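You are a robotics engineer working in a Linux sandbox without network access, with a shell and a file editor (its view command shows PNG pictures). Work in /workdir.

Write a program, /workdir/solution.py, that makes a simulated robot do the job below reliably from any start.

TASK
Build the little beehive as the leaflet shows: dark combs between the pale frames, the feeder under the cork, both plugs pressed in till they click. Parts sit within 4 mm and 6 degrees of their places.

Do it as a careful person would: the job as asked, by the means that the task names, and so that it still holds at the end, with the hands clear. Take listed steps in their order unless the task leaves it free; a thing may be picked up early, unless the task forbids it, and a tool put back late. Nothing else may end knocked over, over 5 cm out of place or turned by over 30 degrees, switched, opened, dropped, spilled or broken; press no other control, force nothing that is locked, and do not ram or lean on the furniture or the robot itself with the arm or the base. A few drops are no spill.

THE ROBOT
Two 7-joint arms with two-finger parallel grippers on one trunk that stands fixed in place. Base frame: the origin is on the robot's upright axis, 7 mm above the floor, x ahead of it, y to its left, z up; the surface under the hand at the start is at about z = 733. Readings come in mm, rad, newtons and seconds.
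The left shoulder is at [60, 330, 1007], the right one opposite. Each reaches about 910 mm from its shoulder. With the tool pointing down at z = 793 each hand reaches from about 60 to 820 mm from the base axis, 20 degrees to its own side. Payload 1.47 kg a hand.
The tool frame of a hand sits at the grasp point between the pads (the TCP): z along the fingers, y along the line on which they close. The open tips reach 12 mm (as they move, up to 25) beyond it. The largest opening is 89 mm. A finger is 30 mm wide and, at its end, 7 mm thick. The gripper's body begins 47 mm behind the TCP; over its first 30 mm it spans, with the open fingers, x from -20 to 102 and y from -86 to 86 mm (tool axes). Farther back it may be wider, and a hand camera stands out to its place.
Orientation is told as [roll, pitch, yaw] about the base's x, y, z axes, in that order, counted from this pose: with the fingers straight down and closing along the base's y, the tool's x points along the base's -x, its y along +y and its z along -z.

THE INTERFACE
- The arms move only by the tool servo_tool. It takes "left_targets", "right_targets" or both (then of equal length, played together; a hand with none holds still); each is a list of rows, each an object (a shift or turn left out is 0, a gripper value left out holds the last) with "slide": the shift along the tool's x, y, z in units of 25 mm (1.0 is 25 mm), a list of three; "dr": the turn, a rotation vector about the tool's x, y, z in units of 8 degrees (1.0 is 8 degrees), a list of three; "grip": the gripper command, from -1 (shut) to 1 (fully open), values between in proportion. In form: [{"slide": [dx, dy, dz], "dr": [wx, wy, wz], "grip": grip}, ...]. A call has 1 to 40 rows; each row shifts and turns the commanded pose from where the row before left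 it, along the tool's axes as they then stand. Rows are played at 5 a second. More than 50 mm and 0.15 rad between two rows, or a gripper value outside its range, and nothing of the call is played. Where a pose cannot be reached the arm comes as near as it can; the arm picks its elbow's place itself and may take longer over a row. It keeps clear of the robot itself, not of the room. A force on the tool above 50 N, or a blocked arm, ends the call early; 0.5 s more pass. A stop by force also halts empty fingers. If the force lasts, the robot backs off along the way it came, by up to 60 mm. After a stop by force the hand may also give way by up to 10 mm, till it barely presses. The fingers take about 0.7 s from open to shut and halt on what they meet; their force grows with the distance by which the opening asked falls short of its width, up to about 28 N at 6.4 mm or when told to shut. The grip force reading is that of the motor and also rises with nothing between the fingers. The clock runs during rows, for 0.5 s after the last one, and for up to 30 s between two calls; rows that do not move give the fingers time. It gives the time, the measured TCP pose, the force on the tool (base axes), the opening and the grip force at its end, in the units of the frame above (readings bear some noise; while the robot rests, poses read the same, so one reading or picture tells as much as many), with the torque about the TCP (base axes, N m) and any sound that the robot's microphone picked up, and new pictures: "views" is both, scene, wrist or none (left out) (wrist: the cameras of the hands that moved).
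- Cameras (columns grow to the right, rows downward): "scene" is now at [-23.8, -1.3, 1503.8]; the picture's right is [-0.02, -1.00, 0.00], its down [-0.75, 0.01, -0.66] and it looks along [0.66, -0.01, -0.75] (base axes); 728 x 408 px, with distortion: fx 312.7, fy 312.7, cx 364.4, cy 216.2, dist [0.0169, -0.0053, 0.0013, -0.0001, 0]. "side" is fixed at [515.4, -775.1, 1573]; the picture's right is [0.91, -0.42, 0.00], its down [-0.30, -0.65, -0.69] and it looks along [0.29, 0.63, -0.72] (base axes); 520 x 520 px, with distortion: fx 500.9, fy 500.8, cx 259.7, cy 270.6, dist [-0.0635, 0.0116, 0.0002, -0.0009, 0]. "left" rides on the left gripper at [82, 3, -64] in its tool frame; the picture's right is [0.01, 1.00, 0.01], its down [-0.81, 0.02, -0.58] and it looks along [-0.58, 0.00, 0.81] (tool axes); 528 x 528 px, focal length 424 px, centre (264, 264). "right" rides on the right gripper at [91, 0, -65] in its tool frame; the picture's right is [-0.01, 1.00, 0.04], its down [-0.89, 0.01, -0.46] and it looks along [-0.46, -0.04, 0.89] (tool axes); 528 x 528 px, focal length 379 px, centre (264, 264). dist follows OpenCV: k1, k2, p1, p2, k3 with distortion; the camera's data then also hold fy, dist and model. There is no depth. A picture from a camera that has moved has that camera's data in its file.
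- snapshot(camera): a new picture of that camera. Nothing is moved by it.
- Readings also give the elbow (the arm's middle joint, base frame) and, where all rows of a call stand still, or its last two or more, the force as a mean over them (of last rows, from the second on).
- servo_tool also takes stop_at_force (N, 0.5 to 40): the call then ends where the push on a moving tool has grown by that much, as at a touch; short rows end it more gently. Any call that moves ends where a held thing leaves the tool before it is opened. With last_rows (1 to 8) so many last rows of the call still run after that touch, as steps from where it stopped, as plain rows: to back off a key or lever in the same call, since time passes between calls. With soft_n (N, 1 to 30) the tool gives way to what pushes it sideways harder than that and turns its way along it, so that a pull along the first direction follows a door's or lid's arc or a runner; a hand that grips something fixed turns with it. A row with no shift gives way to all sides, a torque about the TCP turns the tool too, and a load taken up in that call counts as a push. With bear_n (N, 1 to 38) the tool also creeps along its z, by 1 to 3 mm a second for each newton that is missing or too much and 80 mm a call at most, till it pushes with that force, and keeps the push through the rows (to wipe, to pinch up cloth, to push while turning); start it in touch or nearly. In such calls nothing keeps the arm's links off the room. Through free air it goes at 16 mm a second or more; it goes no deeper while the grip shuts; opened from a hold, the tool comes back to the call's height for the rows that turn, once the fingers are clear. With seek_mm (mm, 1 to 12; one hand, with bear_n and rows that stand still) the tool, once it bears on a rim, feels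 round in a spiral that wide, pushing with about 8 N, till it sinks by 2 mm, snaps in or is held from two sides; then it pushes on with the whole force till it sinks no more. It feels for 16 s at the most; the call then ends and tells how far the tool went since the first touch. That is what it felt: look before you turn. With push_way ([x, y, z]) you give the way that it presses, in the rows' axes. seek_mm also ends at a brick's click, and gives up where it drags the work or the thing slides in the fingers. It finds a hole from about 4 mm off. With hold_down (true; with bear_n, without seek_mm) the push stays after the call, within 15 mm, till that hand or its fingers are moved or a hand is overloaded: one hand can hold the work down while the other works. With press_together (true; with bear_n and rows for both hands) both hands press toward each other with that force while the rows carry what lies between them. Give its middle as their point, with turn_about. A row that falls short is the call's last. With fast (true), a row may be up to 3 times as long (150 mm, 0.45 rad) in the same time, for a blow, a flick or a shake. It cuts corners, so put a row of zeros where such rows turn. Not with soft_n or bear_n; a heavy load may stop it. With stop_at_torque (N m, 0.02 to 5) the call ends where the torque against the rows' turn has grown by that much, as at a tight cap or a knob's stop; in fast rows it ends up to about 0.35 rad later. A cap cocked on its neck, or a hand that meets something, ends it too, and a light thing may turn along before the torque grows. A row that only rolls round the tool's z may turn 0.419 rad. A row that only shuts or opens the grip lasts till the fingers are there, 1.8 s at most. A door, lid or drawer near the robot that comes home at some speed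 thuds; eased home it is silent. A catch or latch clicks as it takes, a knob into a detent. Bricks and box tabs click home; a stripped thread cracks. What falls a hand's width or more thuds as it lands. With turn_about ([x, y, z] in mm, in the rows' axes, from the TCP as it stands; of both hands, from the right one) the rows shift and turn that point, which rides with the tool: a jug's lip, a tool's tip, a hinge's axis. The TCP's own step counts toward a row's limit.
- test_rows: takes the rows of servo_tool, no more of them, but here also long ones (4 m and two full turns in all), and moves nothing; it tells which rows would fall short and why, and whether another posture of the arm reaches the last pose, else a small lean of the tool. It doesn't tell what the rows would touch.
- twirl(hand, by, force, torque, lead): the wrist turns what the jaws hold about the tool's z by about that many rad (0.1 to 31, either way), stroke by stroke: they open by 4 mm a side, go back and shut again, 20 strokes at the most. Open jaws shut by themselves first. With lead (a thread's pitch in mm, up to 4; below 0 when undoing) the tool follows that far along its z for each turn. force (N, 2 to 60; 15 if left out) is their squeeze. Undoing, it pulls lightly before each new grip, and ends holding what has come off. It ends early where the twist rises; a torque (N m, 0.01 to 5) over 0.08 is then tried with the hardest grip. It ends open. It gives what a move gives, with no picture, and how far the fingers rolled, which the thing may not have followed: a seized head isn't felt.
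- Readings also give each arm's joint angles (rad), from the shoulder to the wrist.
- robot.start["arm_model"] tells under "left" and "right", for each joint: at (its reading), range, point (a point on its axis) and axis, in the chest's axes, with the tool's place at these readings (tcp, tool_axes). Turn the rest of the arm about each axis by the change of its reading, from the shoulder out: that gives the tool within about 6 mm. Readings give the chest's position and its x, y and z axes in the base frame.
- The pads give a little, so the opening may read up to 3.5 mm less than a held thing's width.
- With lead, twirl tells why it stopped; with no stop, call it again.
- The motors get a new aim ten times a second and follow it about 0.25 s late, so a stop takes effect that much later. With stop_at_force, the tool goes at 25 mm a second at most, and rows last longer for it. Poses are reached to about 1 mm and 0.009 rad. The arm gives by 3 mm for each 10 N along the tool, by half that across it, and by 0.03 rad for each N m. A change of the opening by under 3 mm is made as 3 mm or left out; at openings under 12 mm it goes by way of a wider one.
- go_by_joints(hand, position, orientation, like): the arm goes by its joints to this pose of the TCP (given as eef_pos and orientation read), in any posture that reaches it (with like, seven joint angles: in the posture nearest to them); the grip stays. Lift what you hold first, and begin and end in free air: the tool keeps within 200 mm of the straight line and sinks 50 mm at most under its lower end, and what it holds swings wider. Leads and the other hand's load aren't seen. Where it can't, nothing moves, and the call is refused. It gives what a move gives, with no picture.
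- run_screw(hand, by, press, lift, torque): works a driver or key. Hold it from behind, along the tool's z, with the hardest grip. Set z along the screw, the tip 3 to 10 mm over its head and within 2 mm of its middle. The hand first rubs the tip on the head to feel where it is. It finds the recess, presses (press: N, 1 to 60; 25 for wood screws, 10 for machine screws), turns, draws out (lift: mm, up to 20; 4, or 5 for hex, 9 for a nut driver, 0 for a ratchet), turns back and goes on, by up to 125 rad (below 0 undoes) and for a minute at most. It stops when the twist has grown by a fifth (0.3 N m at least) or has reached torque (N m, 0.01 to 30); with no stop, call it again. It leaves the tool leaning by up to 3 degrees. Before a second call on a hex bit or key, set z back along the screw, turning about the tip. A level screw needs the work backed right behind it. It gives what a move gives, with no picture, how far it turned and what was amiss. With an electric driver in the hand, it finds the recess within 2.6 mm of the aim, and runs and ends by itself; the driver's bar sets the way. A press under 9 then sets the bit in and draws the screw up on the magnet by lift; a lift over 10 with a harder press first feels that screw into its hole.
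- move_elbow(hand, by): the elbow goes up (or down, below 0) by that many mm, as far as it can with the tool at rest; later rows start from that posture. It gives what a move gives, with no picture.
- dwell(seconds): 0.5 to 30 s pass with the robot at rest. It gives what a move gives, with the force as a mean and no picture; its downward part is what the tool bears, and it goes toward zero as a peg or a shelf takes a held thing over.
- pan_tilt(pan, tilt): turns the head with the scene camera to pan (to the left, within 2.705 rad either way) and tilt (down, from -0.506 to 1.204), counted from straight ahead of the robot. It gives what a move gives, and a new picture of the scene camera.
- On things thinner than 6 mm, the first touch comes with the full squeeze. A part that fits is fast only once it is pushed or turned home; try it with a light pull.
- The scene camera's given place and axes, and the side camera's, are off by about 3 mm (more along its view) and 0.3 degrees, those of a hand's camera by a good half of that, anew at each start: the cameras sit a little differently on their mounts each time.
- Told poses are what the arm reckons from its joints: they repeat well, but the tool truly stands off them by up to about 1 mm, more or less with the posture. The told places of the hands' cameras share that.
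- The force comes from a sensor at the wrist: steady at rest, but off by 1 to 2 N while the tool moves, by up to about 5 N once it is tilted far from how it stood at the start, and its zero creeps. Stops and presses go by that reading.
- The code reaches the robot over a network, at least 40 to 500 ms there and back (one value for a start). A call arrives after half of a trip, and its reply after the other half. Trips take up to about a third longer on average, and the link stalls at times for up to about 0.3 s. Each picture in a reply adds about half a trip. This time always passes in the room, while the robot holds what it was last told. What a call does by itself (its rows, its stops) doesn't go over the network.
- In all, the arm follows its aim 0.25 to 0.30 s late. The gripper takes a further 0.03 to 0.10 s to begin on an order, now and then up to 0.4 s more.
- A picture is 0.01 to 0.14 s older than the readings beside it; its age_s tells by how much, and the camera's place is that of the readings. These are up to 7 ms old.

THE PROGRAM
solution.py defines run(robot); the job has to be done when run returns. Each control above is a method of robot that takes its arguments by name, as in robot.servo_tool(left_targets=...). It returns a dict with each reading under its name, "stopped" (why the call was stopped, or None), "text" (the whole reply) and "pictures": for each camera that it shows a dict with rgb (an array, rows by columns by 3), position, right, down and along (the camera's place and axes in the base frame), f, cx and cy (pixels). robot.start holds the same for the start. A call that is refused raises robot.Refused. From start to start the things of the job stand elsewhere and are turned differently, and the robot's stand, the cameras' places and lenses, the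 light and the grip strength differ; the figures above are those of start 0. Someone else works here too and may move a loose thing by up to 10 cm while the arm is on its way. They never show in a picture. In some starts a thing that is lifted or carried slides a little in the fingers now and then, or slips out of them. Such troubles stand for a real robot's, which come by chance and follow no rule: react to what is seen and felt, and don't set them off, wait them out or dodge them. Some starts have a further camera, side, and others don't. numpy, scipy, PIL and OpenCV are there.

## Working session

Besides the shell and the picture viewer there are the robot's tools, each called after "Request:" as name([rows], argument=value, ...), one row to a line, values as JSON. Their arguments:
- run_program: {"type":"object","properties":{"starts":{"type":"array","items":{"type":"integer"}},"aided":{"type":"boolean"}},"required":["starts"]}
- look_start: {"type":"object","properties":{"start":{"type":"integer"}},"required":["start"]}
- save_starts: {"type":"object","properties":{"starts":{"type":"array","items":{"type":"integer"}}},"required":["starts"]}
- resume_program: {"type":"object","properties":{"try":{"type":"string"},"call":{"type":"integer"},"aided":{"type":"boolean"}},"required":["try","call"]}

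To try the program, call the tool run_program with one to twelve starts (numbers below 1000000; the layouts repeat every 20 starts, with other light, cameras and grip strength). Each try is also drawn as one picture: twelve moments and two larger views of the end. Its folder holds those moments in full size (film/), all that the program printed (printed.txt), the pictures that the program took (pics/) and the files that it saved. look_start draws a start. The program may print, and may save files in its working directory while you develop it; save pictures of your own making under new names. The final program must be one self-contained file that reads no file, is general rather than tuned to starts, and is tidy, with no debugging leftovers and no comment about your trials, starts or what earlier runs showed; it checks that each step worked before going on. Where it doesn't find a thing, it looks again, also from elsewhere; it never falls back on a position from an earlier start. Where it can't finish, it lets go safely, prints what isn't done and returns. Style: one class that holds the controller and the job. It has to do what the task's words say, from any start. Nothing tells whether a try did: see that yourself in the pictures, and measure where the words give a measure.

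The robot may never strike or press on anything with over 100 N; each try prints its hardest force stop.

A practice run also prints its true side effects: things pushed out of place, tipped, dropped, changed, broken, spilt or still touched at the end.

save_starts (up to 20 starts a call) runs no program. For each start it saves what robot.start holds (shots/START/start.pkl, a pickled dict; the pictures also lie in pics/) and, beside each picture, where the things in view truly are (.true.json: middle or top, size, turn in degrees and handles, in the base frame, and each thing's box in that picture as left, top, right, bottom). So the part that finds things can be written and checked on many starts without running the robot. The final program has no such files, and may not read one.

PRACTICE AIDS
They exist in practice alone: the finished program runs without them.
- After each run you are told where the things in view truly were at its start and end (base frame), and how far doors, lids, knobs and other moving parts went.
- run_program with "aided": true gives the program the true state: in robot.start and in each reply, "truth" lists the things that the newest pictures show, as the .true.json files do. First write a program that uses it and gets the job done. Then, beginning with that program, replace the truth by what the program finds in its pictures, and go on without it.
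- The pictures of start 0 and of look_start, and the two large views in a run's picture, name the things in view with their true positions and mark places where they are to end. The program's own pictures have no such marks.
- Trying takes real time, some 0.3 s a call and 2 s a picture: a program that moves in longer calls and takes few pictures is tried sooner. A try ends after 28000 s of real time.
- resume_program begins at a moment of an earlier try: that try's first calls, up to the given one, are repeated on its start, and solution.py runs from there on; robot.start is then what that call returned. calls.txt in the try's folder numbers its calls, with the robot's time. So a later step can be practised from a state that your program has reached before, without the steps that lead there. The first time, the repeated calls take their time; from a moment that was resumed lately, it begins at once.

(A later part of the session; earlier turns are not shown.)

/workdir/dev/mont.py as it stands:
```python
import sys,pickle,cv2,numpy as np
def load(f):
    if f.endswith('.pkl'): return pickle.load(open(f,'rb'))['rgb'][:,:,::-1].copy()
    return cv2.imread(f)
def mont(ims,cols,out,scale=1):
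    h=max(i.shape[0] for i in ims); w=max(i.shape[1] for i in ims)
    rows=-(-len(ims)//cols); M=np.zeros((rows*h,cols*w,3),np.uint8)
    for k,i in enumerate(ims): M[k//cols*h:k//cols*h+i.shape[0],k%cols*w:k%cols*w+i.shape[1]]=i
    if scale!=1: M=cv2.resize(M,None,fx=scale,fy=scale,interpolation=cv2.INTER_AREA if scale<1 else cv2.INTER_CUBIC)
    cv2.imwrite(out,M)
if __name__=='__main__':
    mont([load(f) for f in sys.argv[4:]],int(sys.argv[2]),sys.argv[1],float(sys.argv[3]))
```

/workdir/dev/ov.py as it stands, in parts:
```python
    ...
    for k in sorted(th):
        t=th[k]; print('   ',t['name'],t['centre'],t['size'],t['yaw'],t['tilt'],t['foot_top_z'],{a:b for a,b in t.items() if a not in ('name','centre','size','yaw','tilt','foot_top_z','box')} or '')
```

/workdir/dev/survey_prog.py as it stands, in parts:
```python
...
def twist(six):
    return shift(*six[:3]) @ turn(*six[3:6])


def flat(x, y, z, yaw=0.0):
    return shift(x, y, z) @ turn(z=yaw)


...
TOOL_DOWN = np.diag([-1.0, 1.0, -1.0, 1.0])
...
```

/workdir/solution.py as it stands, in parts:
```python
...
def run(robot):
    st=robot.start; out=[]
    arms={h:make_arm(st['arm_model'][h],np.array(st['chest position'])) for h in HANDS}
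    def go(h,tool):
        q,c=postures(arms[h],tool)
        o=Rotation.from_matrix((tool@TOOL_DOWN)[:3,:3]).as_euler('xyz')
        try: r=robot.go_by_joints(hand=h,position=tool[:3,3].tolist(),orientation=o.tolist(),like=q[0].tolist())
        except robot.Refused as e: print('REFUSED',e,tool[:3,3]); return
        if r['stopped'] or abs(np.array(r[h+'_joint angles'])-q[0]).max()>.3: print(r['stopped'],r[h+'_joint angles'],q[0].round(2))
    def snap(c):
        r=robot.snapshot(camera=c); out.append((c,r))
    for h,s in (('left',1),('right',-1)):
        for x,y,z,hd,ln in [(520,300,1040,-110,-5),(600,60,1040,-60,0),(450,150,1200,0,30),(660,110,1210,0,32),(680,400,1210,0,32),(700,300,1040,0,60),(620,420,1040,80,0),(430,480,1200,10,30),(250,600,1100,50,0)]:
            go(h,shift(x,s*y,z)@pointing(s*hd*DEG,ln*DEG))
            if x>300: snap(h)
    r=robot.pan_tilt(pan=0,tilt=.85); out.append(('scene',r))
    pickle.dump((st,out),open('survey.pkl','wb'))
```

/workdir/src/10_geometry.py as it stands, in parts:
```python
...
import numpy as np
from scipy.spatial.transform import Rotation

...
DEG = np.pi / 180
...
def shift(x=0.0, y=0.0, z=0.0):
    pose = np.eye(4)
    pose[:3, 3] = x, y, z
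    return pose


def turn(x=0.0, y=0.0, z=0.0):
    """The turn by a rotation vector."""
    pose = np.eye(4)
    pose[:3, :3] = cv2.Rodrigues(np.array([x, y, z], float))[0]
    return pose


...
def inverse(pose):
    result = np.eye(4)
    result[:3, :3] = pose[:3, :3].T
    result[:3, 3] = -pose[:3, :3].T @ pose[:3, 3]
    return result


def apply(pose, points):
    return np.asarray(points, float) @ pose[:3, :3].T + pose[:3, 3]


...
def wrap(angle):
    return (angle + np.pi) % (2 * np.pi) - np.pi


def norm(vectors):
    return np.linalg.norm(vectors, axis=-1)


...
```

View /workdir/v/a.png

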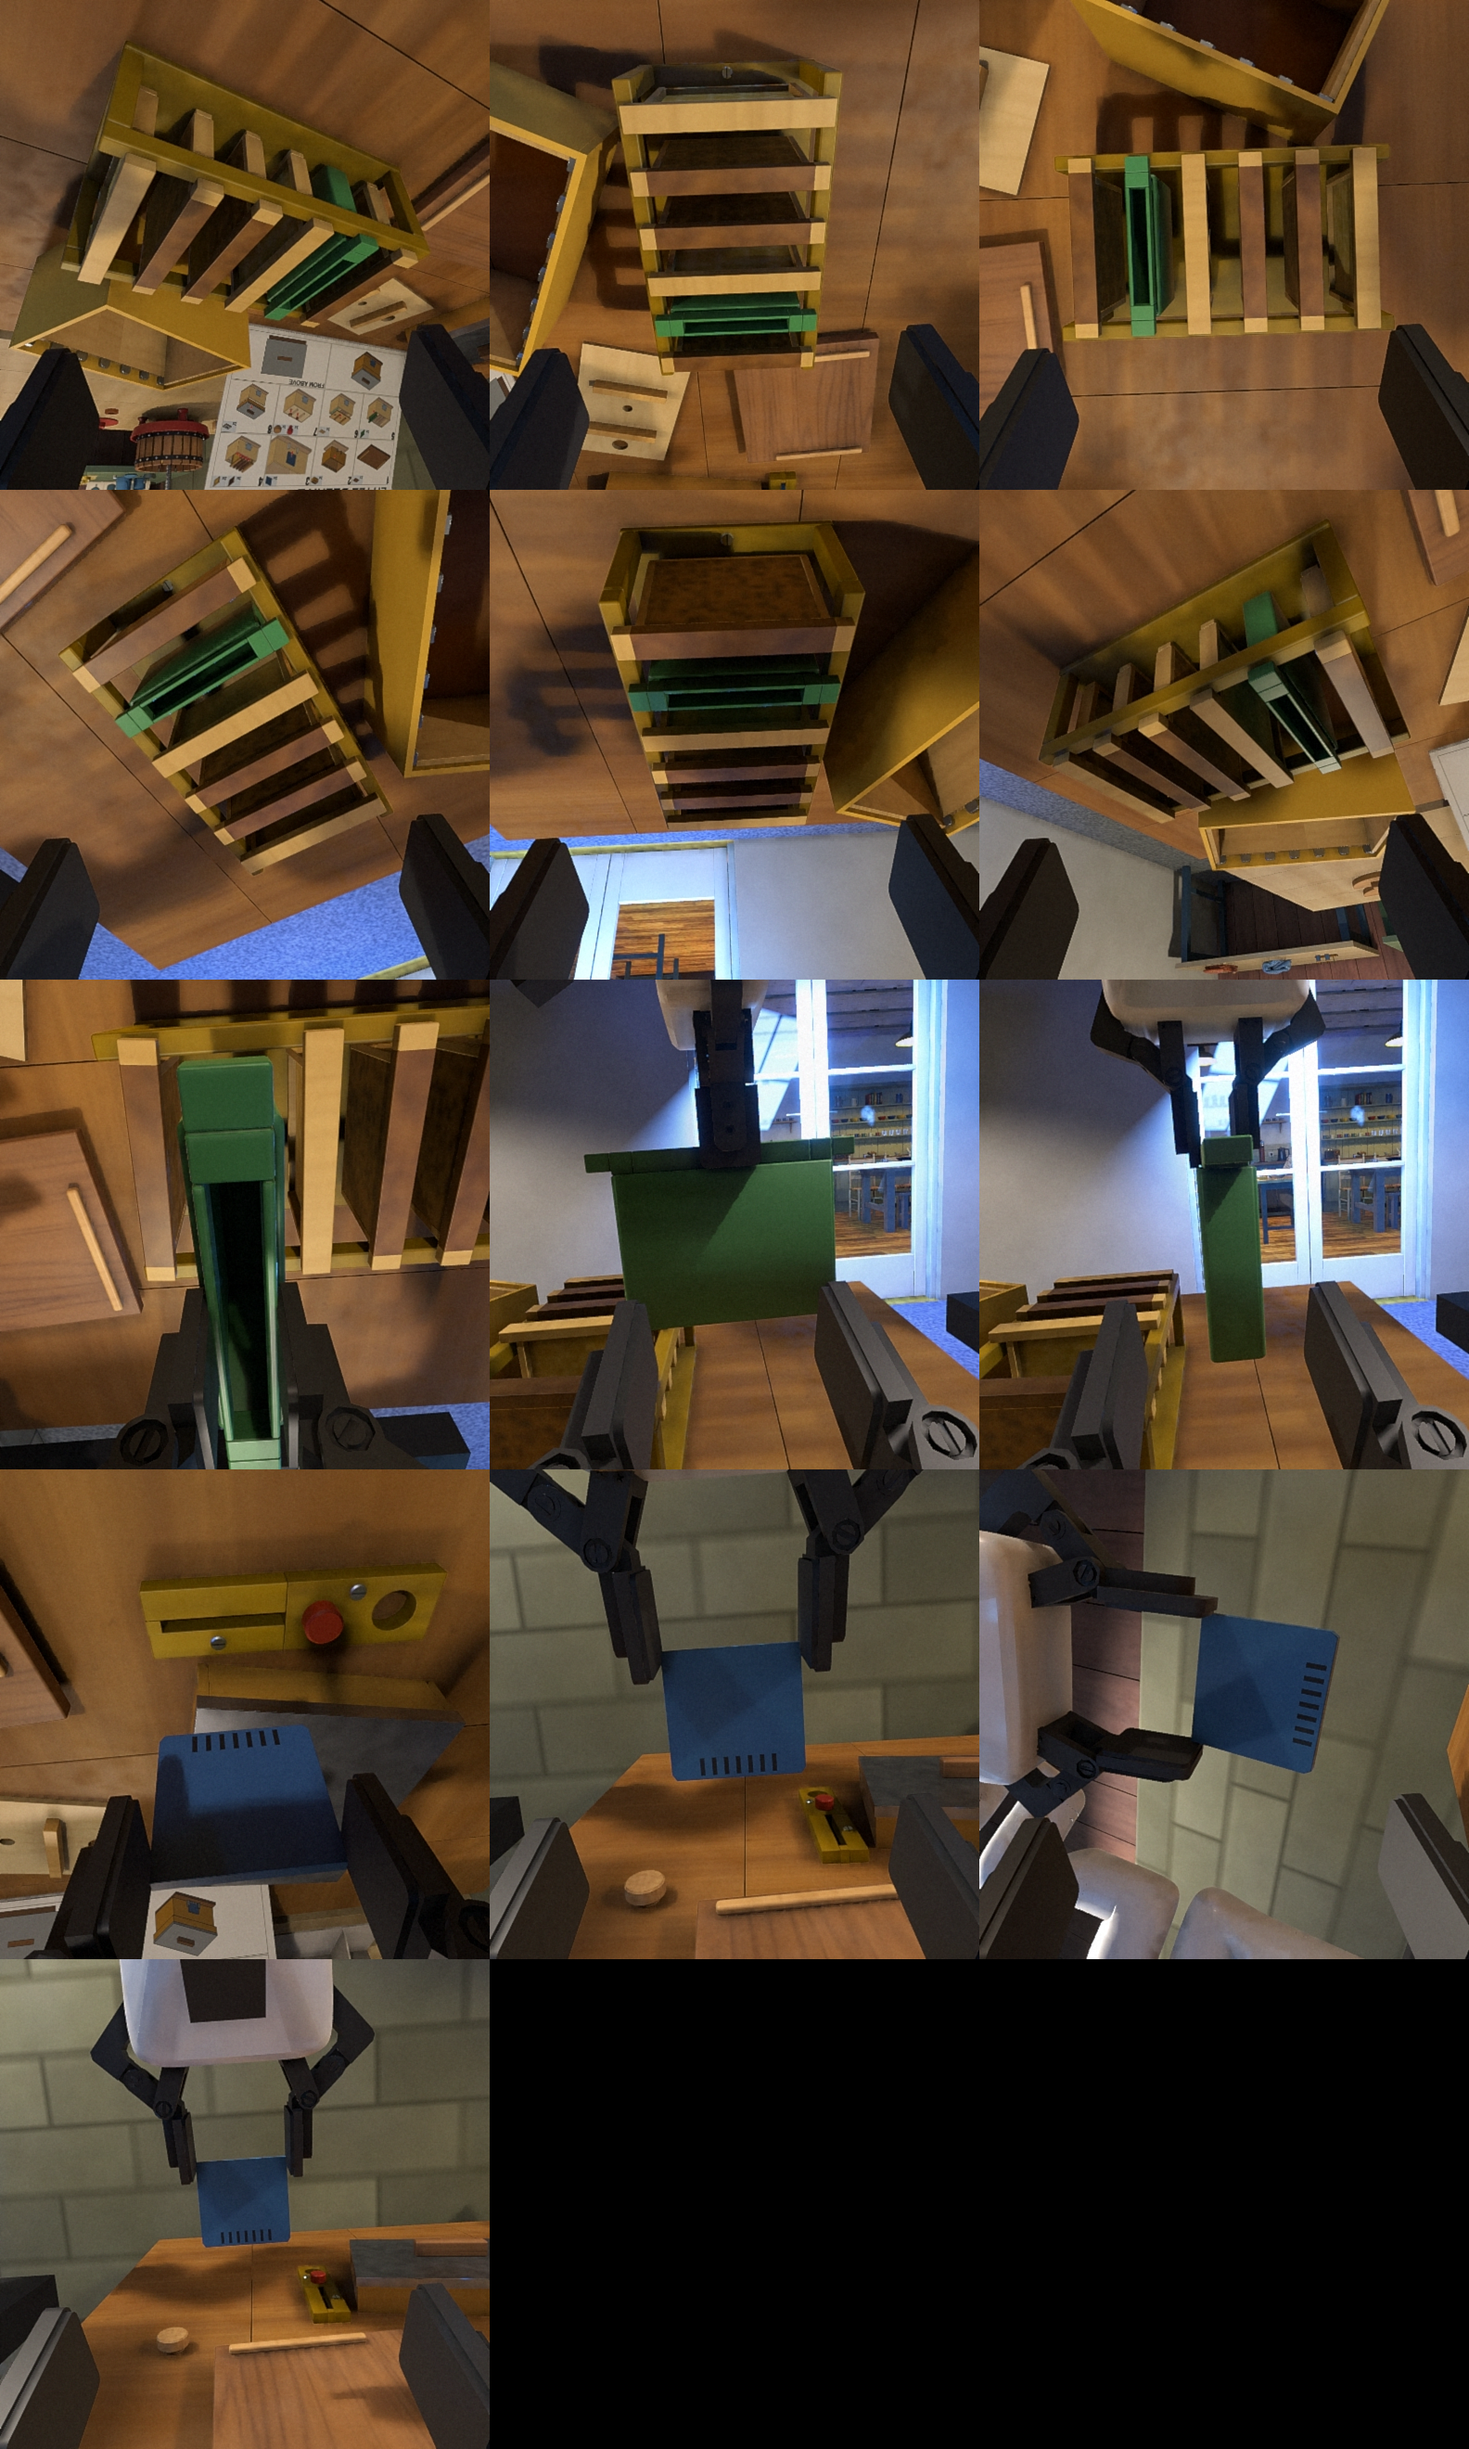

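```bash
cd /workdir && cat > src/30_parts.py <<'E'

# ---------------------------------------------------------------- shapes
# Each shape has its origin in the middle of its underside. The hive's front is at -y.
# The sizes are nominal: the kit's own scale is measured.

def blocks(x, y, z, mirror=""):
    """Boxes (low and high corner) from three ranges; one number stands for a range about zero."""
    box = np.array([(-span, span) if np.isscalar(span) else span for span in (x, y, z)], float).T
    signs = itertools.product((1, -1)[:1 + ("x" in mirror)], (1, -1)[:1 + ("y" in mirror)], (1,))
    return [np.sort(box * sign, axis=0) for sign in signs]


def line(start, end, step=8.0):
    """Pieces of an edge: rows of a middle and a vector along the piece."""
    start, span = np.array(start, float), np.subtract(end, start)
    count = max(1, round(norm(span) / step))
    return [np.r_[start + span * (k + 0.5) / count, span / count] for k in range(count)]


def circle(x, z, radius, count=24):
    angles = np.arange(count) * 2 * np.pi / count
    piece = np.pi * radius / count
    return [np.array([x + radius * c, radius * s, z, -piece * s, piece * c, 0])
            for c, s in zip(np.cos(angles), np.sin(angles))]


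def outline(boxes, step=8.0):
    """The pieces of the edges that a solid made of these boxes has."""
    solid, pieces = np.array(boxes), {}
    for box, axis, sides in itertools.product(solid, range(3), itertools.product((0, 1), repeat=2)):
        across = [(axis + 1) % 3, (axis + 2) % 3]
        ends = box.copy()
        ends[:, across] = box[sides, across]
        around = np.zeros((4, 1, 3))
        around[:, 0, across] = list(itertools.product((-0.2, 0.2), repeat=2))
        for piece in line(*ends, step) if norm(ends[1] - ends[0]) > 4 else ():
            probes = piece[:3] + around
            if ((probes > solid[:, 0]) & (probes < solid[:, 1])).all(axis=2).any(axis=1).sum() % 2:
                pieces[(axis,) + tuple(np.round(piece[:3] / np.where(piece[3:], 0.6 * step, 0.5)))] = piece
    return list(pieces.values())


def shape(boxes, marks=(), step=8.0, drums=(), symmetry=1):
    """A solid of boxes or of upright drums (radius, bottom, top), with further edges marked on it."""
    edges = outline(boxes, step) + list(marks)
    for radius, bottom, top in drums:
        edges += circle(0, bottom, radius) + circle(0, top, radius)
        for angle in np.radians([20, 45, 70]):
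            boxes = boxes + blocks(radius * np.cos(angle), radius * np.sin(angle), (bottom, top))
    return SimpleNamespace(boxes=np.array(boxes), edges=np.array(edges), drums=np.reshape(drums, (-1, 3)),
                           symmetry=symmetry)


FLOOR_TOP, CLEAT_X, CLEAT_TOP, SEAT_Y = 19.5, 100.0, 29.6, 15.0
RIM_TOP, LEDGE_TOP, REBATE_TOP, WALL_X, WALL_Y = 118.4, 112.2, 102.7, 111.8, 73.2
SLOT_PITCH, RACK_PITCH, FRAME_TOP, LUG = 34.56, 45.43, 99.0, 9.0
RAIL_TOP, GROOVE_Y, GUIDE_TOP, SLIDE_TOP = 105.4, -83.05, 27.0, 56.8
CROWN_TOP, BATTEN_X, BATTEN_TOP, CORK_X = 5.2, 42.1, 20.0, 86.4
ROOF_TOP, HANDLE_TOP = 44.5, 67.0


def make_shapes():
    teeth = [box for k in range(4) for box in
             blocks((k * SLOT_PITCH - 5.8, k * SLOT_PITCH + 5.8), (67.1, 73.1), (REBATE_TOP, 110), "xy")]
    body = (blocks(117.8, (73.1, 79.4), (0, RIM_TOP), "y") + blocks(117.8, (67.1, 79.4), (0, REBATE_TOP), "y")
            + blocks((111.5, 117.8), 79.4, (0, RIM_TOP), "x") + blocks((105.8, 117.8), 79.4, (0, LEDGE_TOP), "x")
            + blocks((30.7, 36.7), (-89.6, -75), (0, GUIDE_TOP), "x")
            + blocks((24.5, 36.7), (-89.6, -86.7), (0, GUIDE_TOP), "x") + teeth)
    bar = blocks(9.5, 72.2, (FRAME_TOP - LUG, FRAME_TOP))
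    frame = bar + blocks(9.5, (52, 59), (0, 95), "y") + blocks(9.5, 59, (0, 7)) + blocks(5, 55, (3, 95))
    lugs = [piece for y in (-57, 57) for piece in line((-9.5, y, FRAME_TOP), (9.5, y, FRAME_TOP), 4)]
    rack = (blocks(132.8, 77.2, (0, 5)) + blocks(132.8, (64.7, 77.2), (91, RAIL_TOP), "y")
            + blocks((120, 132.8), (64.7, 77.2), (0, 100), "xy"))
    return dict(
        floor=shape(blocks(117.4, 93.7, (0, FLOOR_TOP)) + blocks((95.3, 104.7), (-50, 80), (10, 28.5), "x")),
        body=shape(body, line((-20, -79.4, 9), (20, -79.4, 9))),
        slide=shape(blocks(29.75, 3, (0, SLIDE_TOP)), step=4, symmetry=2),
        pale=shape(frame, step=5, symmetry=2),
        dark=shape(frame, lugs, step=5, symmetry=2),
        feeder=shape(bar + blocks(13, 59, (0, 88)), lugs, step=5, symmetry=2),
        crown=shape(blocks(110.8, 72.4, (0, CROWN_TOP)) + blocks((35.8, 48.4), 48.7, (1, BATTEN_TOP), "x"),
                    circle(0, CROWN_TOP, 6.7) + circle(CORK_X, CROWN_TOP, 12.1)),
        plug=shape([], drums=[(6.4, 0, 12.3), (11, 12.3, 24.8)], symmetry=0),
        cork=shape([], drums=[(11.8, 0, 7.5), (17, 7.5, 19)], symmetry=0),
        roof=shape(blocks(128, 89.3, (40, ROOF_TOP)) + blocks(127, 88.2, (0, 42))
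                   + blocks(38.8, 8.9, (42, HANDLE_TOP)), symmetry=2),
        rack=shape(rack, symmetry=2),
        holder=shape(blocks((-128, 43), 21, (0, 14)), circle(-99, 14, 12.5), step=5))


SHAPES = make_shapes()

E
cat > src/40_vision.py <<'E'

# ---------------------------------------------------------------- pictures

def make_view(picture):
    """A picture as brightness and two colour contrasts, on a log scale, with its camera's stated pose."""
    stated = shift(*picture["position"])
    axes = np.transpose([picture["right"], picture["down"], picture["along"]])
    stated[:3, :3] = Rotation.from_matrix(axes).as_matrix()
    mix = np.float32([[1 / 3, 1 / 3, 1 / 3], [1.4, -1.4, 0], [0.5, 0.5, -1]])
    image = cv2.GaussianBlur(np.log(picture["rgb"] + np.float32(20)) @ mix.T, (0, 0), 0.6)
    return SimpleNamespace(image=image, stated=stated, pose=stated, f=picture["f"],
                           centre=np.array([picture["cx"], picture["cy"]]) - 0.5)


def project(view, points):
    """Pixels of points given in the camera's axes."""
    return points[..., :2] / np.maximum(points[..., 2:], 1.0) * view.f + view.centre


def in_picture(view, pixels, border=4):
    return ((pixels > border) & (pixels < np.array(view.image.shape[1::-1]) - border)).all(axis=-1)


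def sample(view, pixels):
    return cv2.remap(view.image, np.float32(pixels), None, cv2.INTER_CUBIC, borderMode=cv2.BORDER_REPLICATE)


def unhidden(eye, points, solids):
    """Which points the eye sees past the solids, each a pose and its boxes."""
    def crossed(start, rays, boxes):
        ends = (boxes[:, :, :, None] - start[:, None]) / (rays.T + 1e-9)
        enter, leave = ends.min(axis=1).max(axis=1), ends.max(axis=1).min(axis=1)
        return ((enter < leave) & (enter < 1) & (leave > 0)).any(axis=0)

    seen = np.ones(len(points), bool)
    for pose, boxes in solids:
        back = np.linalg.inv(pose)
        start, rays = apply(back, eye), (points - eye) @ back[:3, :3].T
        near = seen & crossed(start, rays, bounds(boxes)[None])
        if near.any():
            seen[near] = ~crossed(start, rays[near], boxes + [[0.3], [-0.3]])
    return seen


def bounds(boxes):
    return np.array([boxes[:, 0].min(axis=0), boxes[:, 1].max(axis=0)])


def visible_edges(view, form, to_camera, solids):
    """The pieces of a shape's edges and outlines that the camera can see."""
    eye = np.linalg.inv(to_camera)[:3, 3]
    edges = [form.edges]
    for (radius, bottom, top), side in itertools.product(form.drums, (-1, 1)):
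        angle = np.arctan2(eye[1], eye[0]) + side * np.arccos(radius / max(radius, norm(eye[:2])))
        x, y = radius * np.cos(angle), radius * np.sin(angle)
        edges.append(line((x, y, bottom), (x, y, top), 3))
    edges = np.vstack(edges)
    edges = edges[in_picture(view, project(view, apply(to_camera, edges[:, :3])))]
    edges = edges[unhidden(eye, edges[:, :3], [(np.eye(4), form.boxes)])]
    return edges[unhidden(view.pose[:3, 3], apply(view.pose @ to_camera, edges[:, :3]), solids)]


def trace(view, edges, to_camera):
    """For edge pieces: their pixels, their extents and normals in the picture, and how far they
    move along the normal for a change of each entry of the matrix to_camera."""
    points = apply(to_camera, edges[:, :3])
    pixels = project(view, points)
    along = project(view, apply(to_camera, edges[:, :3] + edges[:, 3:])) - pixels
    length = norm(along)[:, None] + 1e-9
    normals = along[:, ::-1] * [1, -1] / length
    pull = np.c_[normals * view.f, -np.sum(normals * (pixels - view.centre), axis=1)] / points[:, 2:]
    slopes = pull[:, :, None] * np.c_[edges[:, :3], np.ones(len(edges))][:, None, :]
    return pixels, along * np.minimum(1, 10 / length), normals, slopes.reshape(-1, 12)


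def edge_peaks(view, pixels, along, normals, reach):
    """Edges across each piece, in half pixels out to `reach`: their strengths (0 to 1) and exact offsets."""
    steps = np.arange(-2 * reach - 2, 2 * reach + 3, dtype=np.float32) / 2
    across = np.float32(pixels[:, None] + normals[:, None] * steps[:, None])
    colours = sum(sample(view, across + np.float32(share * along[:, None])) for share in (-0.375, -0.125, 0.125, 0.375))
    slope = norm(colours[:, 2:] - colours[:, :-2]) / 4
    before, here, after = slope[:, :-2], slope[:, 1:-1], slope[:, 2:]
    strengths = np.where((here > before) & (here >= after), here ** 2 / (here ** 2 + 0.035 ** 2), 0)
    offsets = steps[2:-2] + 0.25 * (after - before) / np.maximum(2 * here - before - after, 1e-6)
    return strengths, offsets


def best_shift(strengths, slopes, reach):
    """Searches at random, ever more finely, for the parameters that put most pieces on edges."""
    random = np.random.default_rng(0)
    chosen = random.permutation(len(slopes))[:500]
    strengths, slopes = strengths[chosen], np.float32(slopes[chosen])
    count = slopes.shape[1]
    guesses = np.vstack([np.zeros(count), random.normal(size=(1500, count)) * random.uniform(0.2, 1.4, (1500, 1))])
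    for blur in np.geomspace(max(reach / 8, 1.2), 0.8, 5):
        soft = strengths
        for k in range(int(5 * blur)):
            soft = np.maximum(soft, cv2.dilate(soft, np.ones((1, 3))) * np.float32(np.exp(-(2 * k + 1) / (8 * blur ** 2))))
        columns = np.clip(2 * (np.float32(guesses) @ slopes.T + reach) + 0.5, 0, 4 * reach).astype(np.int32)
        scores = soft[np.arange(len(soft)), columns].mean(axis=1) - 0.004 * norm(guesses) ** 2
        best = guesses[np.argsort(-scores)[:25]]
        spread = np.linalg.cholesky(np.linalg.inv(2 * count * slopes.T @ slopes / len(slopes) / blur ** 2 + 8 * np.eye(count)))
        guesses = np.vstack([best, np.repeat(best, 30, axis=0) + random.normal(size=(750, count)) @ spread.T])
    return best[0]


def fit(sights, place, count, reaches=(60, 8, 3, 3)):
    """Fits `count` parameters, each in units of its expected spread, to the edges in pictures.

    A sight is a view, a shape and the solids that may hide it; place(parameters) gives each
    sight's matrix from shape to camera. The support of a sight sums the pieces that lie on edges.
    """
    values = np.zeros(count)
    for reach in reaches:
        matrices = np.array(place(values))
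        changes = np.stack([np.array(place(values + 1e-3 * unit)) - matrices for unit in np.eye(count)], axis=-1)
        traces = []
        for index, ((view, form, solids), matrix) in enumerate(zip(sights, matrices)):
            edges = visible_edges(view, form, matrix, solids)
            if len(edges):
                *where, slopes = trace(view, edges, matrix)
                traces.append((index, view, where, slopes @ changes[index, :3].reshape(12, count) * 1e3))
        if not traces:
            return SimpleNamespace(values=values, doubt=np.ones(count), pieces=np.zeros(len(sights)),
                                   support=np.zeros(len(sights)), quality=0.0)
        slopes = np.vstack([item[3] for item in traces])
        reach = int(min(reach, 3 + 2.2 * np.percentile(norm(slopes), 90)))
        strengths, offsets = np.hstack([edge_peaks(view, *where, reach) for _, view, where, _ in traces])
        sizes = np.minimum(1, np.concatenate([norm(item[2][1]) for item in traces]) / 1.5)
        strengths = strengths * np.float32(sizes[:, None])
        step = best_shift(strengths, slopes, reach) if reach > 3 else np.zeros(count)
        rows = np.arange(len(slopes))
        for width in (1.2, 0.9, 0.7, 0.5, 0.5):
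            misses = offsets - (slopes @ step)[:, None]
            merits = strengths / (1 + (misses / (2 * width)) ** 2) ** 2
            nearest = merits.argmax(axis=1)
            weights, misses = merits[rows, nearest], misses[rows, nearest]
            normal = slopes.T @ (slopes * weights[:, None]) + np.eye(count)
            step = step + np.linalg.solve(normal, slopes.T @ (weights * misses) - values - step)
        values = values + step
    owners = np.concatenate([np.full(len(item[3]), item[0]) for item in traces])
    return SimpleNamespace(values=values, doubt=np.sqrt(np.diag(np.linalg.inv(normal))),
                           pieces=np.bincount(owners, sizes, len(sights)),
                           support=np.bincount(owners, weights, len(sights)),
                           quality=weights.sum() / (sizes.sum() + 8))


# ---------------------------------------------------------------- maps of the table

CELL = 4.0
GRID = np.stack(np.meshgrid(100 + CELL * np.arange(288), -800 + CELL * np.arange(400), indexing="ij"), axis=-1)


def edge_map(views, height):
    """The pictures' edges cast on a level plane, as complex numbers with twice their direction."""
    total, seen = 0, 0.7
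    for view in views:
        if not hasattr(view, "rays"):
            dx, dy = (cv2.Sobel(view.image, cv2.CV_32F, k, 1 - k) / 8 for k in (1, 0))
            rows, columns = np.nonzero(cv2.Canny(np.int16(2000 * dx), np.int16(2000 * dy), 30, 70, L2gradient=True))
            double = np.sum((dx[rows, columns] + 1j * dy[rows, columns]) ** 2, axis=1)
            pixels = np.c_[columns, rows] - view.centre
            along = np.c_[-np.sin(np.angle(double) / 2), np.cos(np.angle(double) / 2)]
            view.rays = np.insert([pixels, pixels + along], 2, view.f, axis=2)
            view.strengths = np.abs(double) / (np.abs(double) + 0.035 ** 2)
        rays = view.rays @ view.pose[:3, :3].T
        eye = view.pose[:3, 3]
        start, end = (eye[:2] - GRID[0, 0] + rays[..., :2] * (height - eye[2]) / np.minimum(rays[..., 2:], -1)) / CELL
        piece = (end - start) @ [1, 1j]
        cells = np.round(start).astype(int)
        inside = ((cells >= 0) & (cells < GRID.shape[:2])).all(axis=1)
        field = np.zeros(GRID.shape[:2], np.complex64)
        np.add.at(field, tuple(cells[inside].T), (view.strengths * piece ** 2 / np.abs(piece))[inside])
        field = cv2.GaussianBlur(field.view(np.float32).reshape(GRID.shape), (0, 0), 0.9) @ np.complex64([1, 1j])
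        total = total + field / np.maximum(np.abs(field), 0.3)
        coarse = apply(inverse(view.pose), np.insert(GRID[::4, ::4], 2, height, axis=2))
        seen = seen + in_picture(view, project(view, coarse))
    return total / np.kron(seen, np.ones((4, 4)))


def likely_places(maps, edges, yaws, count):
    """Where level edge pieces match the edge maps best: rows of score, x, y and yaw.

    maps(height) gives the Fourier transform of the edge map at a height over the table.
    """
    edges = edges[np.abs(edges[:, 5]) < 0.1]
    levels = 4 * np.round(edges[:, 2] / 4)
    pieces = edges[:, 3] + 1j * edges[:, 4]
    weights = pieces ** 2 / np.abs(pieces) / np.abs(pieces).sum()
    found = []
    for yaw in yaws:
        cells = np.round(apply(turn(z=yaw), edges[:, :3])[:, :2] / CELL).astype(int)
        product = 0
        for level in np.unique(levels):
            template = np.zeros(GRID.shape[:2], np.complex64)
            np.add.at(template, tuple(cells[levels == level].T), weights[levels == level] * np.exp(2j * yaw))
            product = product + maps(level) * np.conj(fft.fft2(template))
        scores = np.float32(fft.ifft2(product).real)
        peaks = (scores == cv2.dilate(scores, np.ones((5, 5)))) & (scores > 0.3 * scores.max())
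        found.append(np.c_[scores[peaks], GRID[peaks], np.full(peaks.sum(), yaw)])
    found, kept = np.vstack(found), []
    while len(found) and len(kept) < count:
        kept.append(found[found[:, 0].argmax()])
        found = found[(norm(found[:, 1:3] - kept[-1][1:3]) > 14) | (np.abs(wrap(found[:, 3] - kept[-1][3])) > 0.2)]
    return kept

E
sed -i 's/^from scipy.spatial.transform import Rotation/from scipy import fft\nfrom scipy.spatial.transform import Rotation/' src/10_geometry.py
cat > dev/build.sh <<'E'
#!/bin/sh
cd /workdir && cat src/[1-8]*.py > solution.py
[ -n "$1" ] && cat "$@" >> solution.py
python3 -c "import ast;ast.parse(open('/workdir/solution.py').read())"
E
cat > dev/L.py <<'E'
import sys,glob,pickle,time,functools
sys.path.insert(0,'/workdir/dev')
for f in sorted(glob.glob('/workdir/src/[1-8]*.py')): exec(compile(open(f).read(),f,'exec'))
from mont import mont
np.set_printoptions(precision=2,suppress=True,linewidth=200)
cv2.setNumThreads(1)
KIND={'hive floor':'floor','yellow hive body':'body','pale wax frame':'pale','dark comb frame':'dark','green feeder':'feeder','crown board':'crown','blue entrance slide':'slide','zinc hive roof':'roof','cork bung':'cork','red cell plug':'plug'}
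def scaled(s): return np.diag([s,s,s,1.])
def mview(p):
    v=make_view(p); v.rgb=p['rgb']; return v
def survey(s):
    st,out=pickle.load(open(glob.glob(f'/workdir/runs/00[89]_start{s}/survey.pkl')[0],'rb'))
    vs=[]
    for c,r in out[:-1]:
        v=mview(r['pictures'][c]); v.hand=c; vs.append(v)
    tr={}
    for c,r in out:
        for t in r['truth']:
            if t['name'] in KIND: tr[(t['name'],tuple(np.round(np.array(t['centre'])/1)))]=t
    return st,vs,list(tr.values())
def draw(v,items,k=2,im=None):
    if im is None:
        im=cv2.resize(v.rgb[:,:,::-1],None,fx=k,fy=k,interpolation=cv2.INTER_CUBIC); im=(255*(im/255.)**.75).astype(np.uint8)
    for form,M,solids in items:
        C=inverse(v.pose)@M; e=visible_edges(v,form,C,solids)
        for p in project(v,apply(C,e[:,:3])): cv2.circle(im,tuple(np.round(((p+.5)*k-.5)*16).astype(int)),14,(255,255,0),-1,cv2.LINE_AA,4)
    return im
E
cat > dev/t.py <<'E'
from L import *
def top(form):
    e=form.edges; ok=unhidden(np.array([1,1,5000.]),e[:,:3]*[.99,.99,1],[(np.eye(4),form.boxes+[[-.3,-.3,0],[.3,.3,0]])])&unhidden(np.array([1,1,5000.]),e[:,:3]*[1.01,1.01,1],[(np.eye(4),form.boxes+[[-.3,-.3,0],[.3,.3,0]])])
    return e[ok]
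for s in map(int,sys.argv[1:]):
    st,vs,tr=survey(s); T={KIND[t['name']]:t for t in tr}
    z=T['floor']['foot_top_z'][0]; sc=T['roof']['size'][0]/256
    maps=functools.cache(lambda h: fft.fft2(edge_map(vs,z+h).astype(np.complex64)))
    print(s,end=' ')
    for k in ('floor','body','crown','roof','slide','cork','plug'):
        t0=time.time(); f=SHAPES[k]
        yaws=np.arange(0,2*np.pi/f.symmetry-.01,3*DEG) if f.symmetry else [0]
        c=np.array(likely_places(maps,top(f)*sc,yaws,8))
        d=norm(c[:,1:3]-T[k]['centre'][:2]); i=np.flatnonzero(d<10)
        print(k,i[:1],c[i[:1],0],c[d>10][0,0].round(2),'%.0fs'%(time.time()-t0),end='|')
    print()
E
cd dev && export OMP_NUM_THREADS=1 OPENBLAS_NUM_THREADS=1 && (python3 t.py 40 41 42 43 44 & python3 t.py 45 46 47 48 49; wait)
```

```text
45 floor [0] [0.7] 0.51 1s|body [0] [0.65] 0.35 1s|crown [0] [0.61] 0.36 0s|roof [0] [0.77] 0.37 0s|slide [7] [0.73] 0.92 0s|cork [0] [0.74] 0.52 0s|plug [0] [0.55] 0.43 0s|
46 floor [0] [0.75] 0.54 1s|body [0] [0.61] 0.35 1s|crown [0] [0.7] 0.36 0s|roof [0] [0.63] 0.36 0s|slide [] [] 0.67 0s|cork [0] [0.77] 0.53 0s|plug [1] [0.5] 0.52 0s|
47 floor [0] [0.77] 0.55 1s|body [0] [0.69] 0.42 1s|crown [0] [0.74] 0.39 0s|roof [0] [0.69] 0.44 0s|slide [2] [0.73] 0.81 0s|cork [0] [0.66] 0.55 0s|plug [0] [0.66] 0.49 0s|
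48 floor [0] [0.74] 0.52 1s|body [0] [0.65] 0.42 1s|crown [0] [0.53] 0.28 0s|roof [0] [0.77] 0.47 0s|slide [4] [0.79] 0.89 0s|cork [1] [0.54] 0.62 0s|plug [1] [0.55] 0.64 0s|
49 floor [0] [0.71] 0.5 1s|body [0] [0.67] 0.35 1s|crown [0] [0.62] 0.32 0s|roof [0] [0.73] 0.42 0s|slide [] [] 0.87 0s|cork [0] [0.67] 0.49 0s|plug [0] [0.58] 0.45 0s|
40 floor [0] [0.75] 0.57 1s|body [0] [0.63] 0.42 1s|crown [0] [0.58] 0.39 0s|roof [0] [0.81] 0.48 0s|slide [0] [0.79] 0.78 0s|cork [1] [0.68] 0.68 0s|plug [1] [0.53] 0.59 0s|
41 floor [0] [0.74] 0.53 1s|body [0] [0.66] 0.35 1s|crown [0] [0.66] 0.4 0s|roof [0] [0.73] 0.38 1s|slide [] [] 0.98 0s|cork [0] [0.61] 0.51 0s|plug [0] [0.6] 0.51 0s|
42 floor [0] [0.76] 0.43 1s|body [0] [0.65] 0.35 1s|crown [0] [0.68] 0.37 0s|roof [0] [0.73] 0.4 0s|slide [] [] 1.01 0s|cork [0] [0.66] 0.62 0s|plug [0] [0.57] 0.47 0s|
43 floor [0] [0.78] 0.54 1s|body [0] [0.67] 0.33 1s|crown [0] [0.59] 0.37 0s|roof [0] [0.75] 0.34 0s|slide [1] [0.77] 0.78 0s|cork [0] [0.75] 0.59 0s|plug [0] [0.61] 0.47 0s|
44 floor [0] [0.79] 0.57 1s|body [0] [0.66] 0.31 1s|crown [0] [0.67] 0.37 0s|roof [0] [0.76] 0.44 0s|slide [] [] 1.11 0s|cork [0] [0.77] 0.53 0s|plug [0] [0.63] 0.52 0s|
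```

```bash
cd /workdir && cat >> dev/L.py <<'E'
P12=pickle.load(open('/workdir/dev/meas.pkl','rb'))
def v12(name,run='006'):
    p=pickle.load(open(f'/workdir/runs/{run}_start12/{name}.pkl','rb')); v=mview(p); st=p['state']
    h='L' if norm(p['position']-st['left_eef_pos'])<norm(p['position']-st['right_eef_pos']) else 'R'
    v.pose=v.stated@twist([P12[h+c] for c in 'xyz']+[P12[h+c]*DEG for c in 'abc']); v.hand=dict(L='left',R='right')[h]; v.state=st; v.truth=p['truth']
    v.tool=shift(*st[v.hand+'_eef_pos']); v.tool[:3,:3]=Rotation.from_euler('xyz',st[v.hand+'_orientation']).as_matrix(); v.tool=v.tool@TOOL_DOWN
    return v
def p12(c): return flat(P12[c+'x'],P12[c+'y'],P12['z'],P12.get(c+'a',0)*DEG)
E
cat > dev/t.py <<'E'
from L import *
K=p12('k'); items=[(SHAPES['rack'],K)]+[(SHAPES[k],K@shift((i-2.5)*RACK_PITCH,0,114.4-99)) for i,k in enumerate('dark feeder pale dark dark pale'.split())]
items+=[(SHAPES['body'],p12('b')),(SHAPES['holder'],p12('s')),(SHAPES['slide'],p12('s')),(SHAPES['plug'],p12('p')),(SHAPES['floor'],p12('f'))]
items=[(f,M,[(N,g.boxes) for g,N in items if N is not M]) for f,M in items]
mont([draw(v12(n),items)[y:y+760,x:x+880] for n,x,y in (('rack0',100,50),('rack4',100,50),('rack5',100,50),('hold3',100,50))],2,'/workdir/v/a.png')
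E
cd dev && python3 t.py
```

```text
(no output)
```

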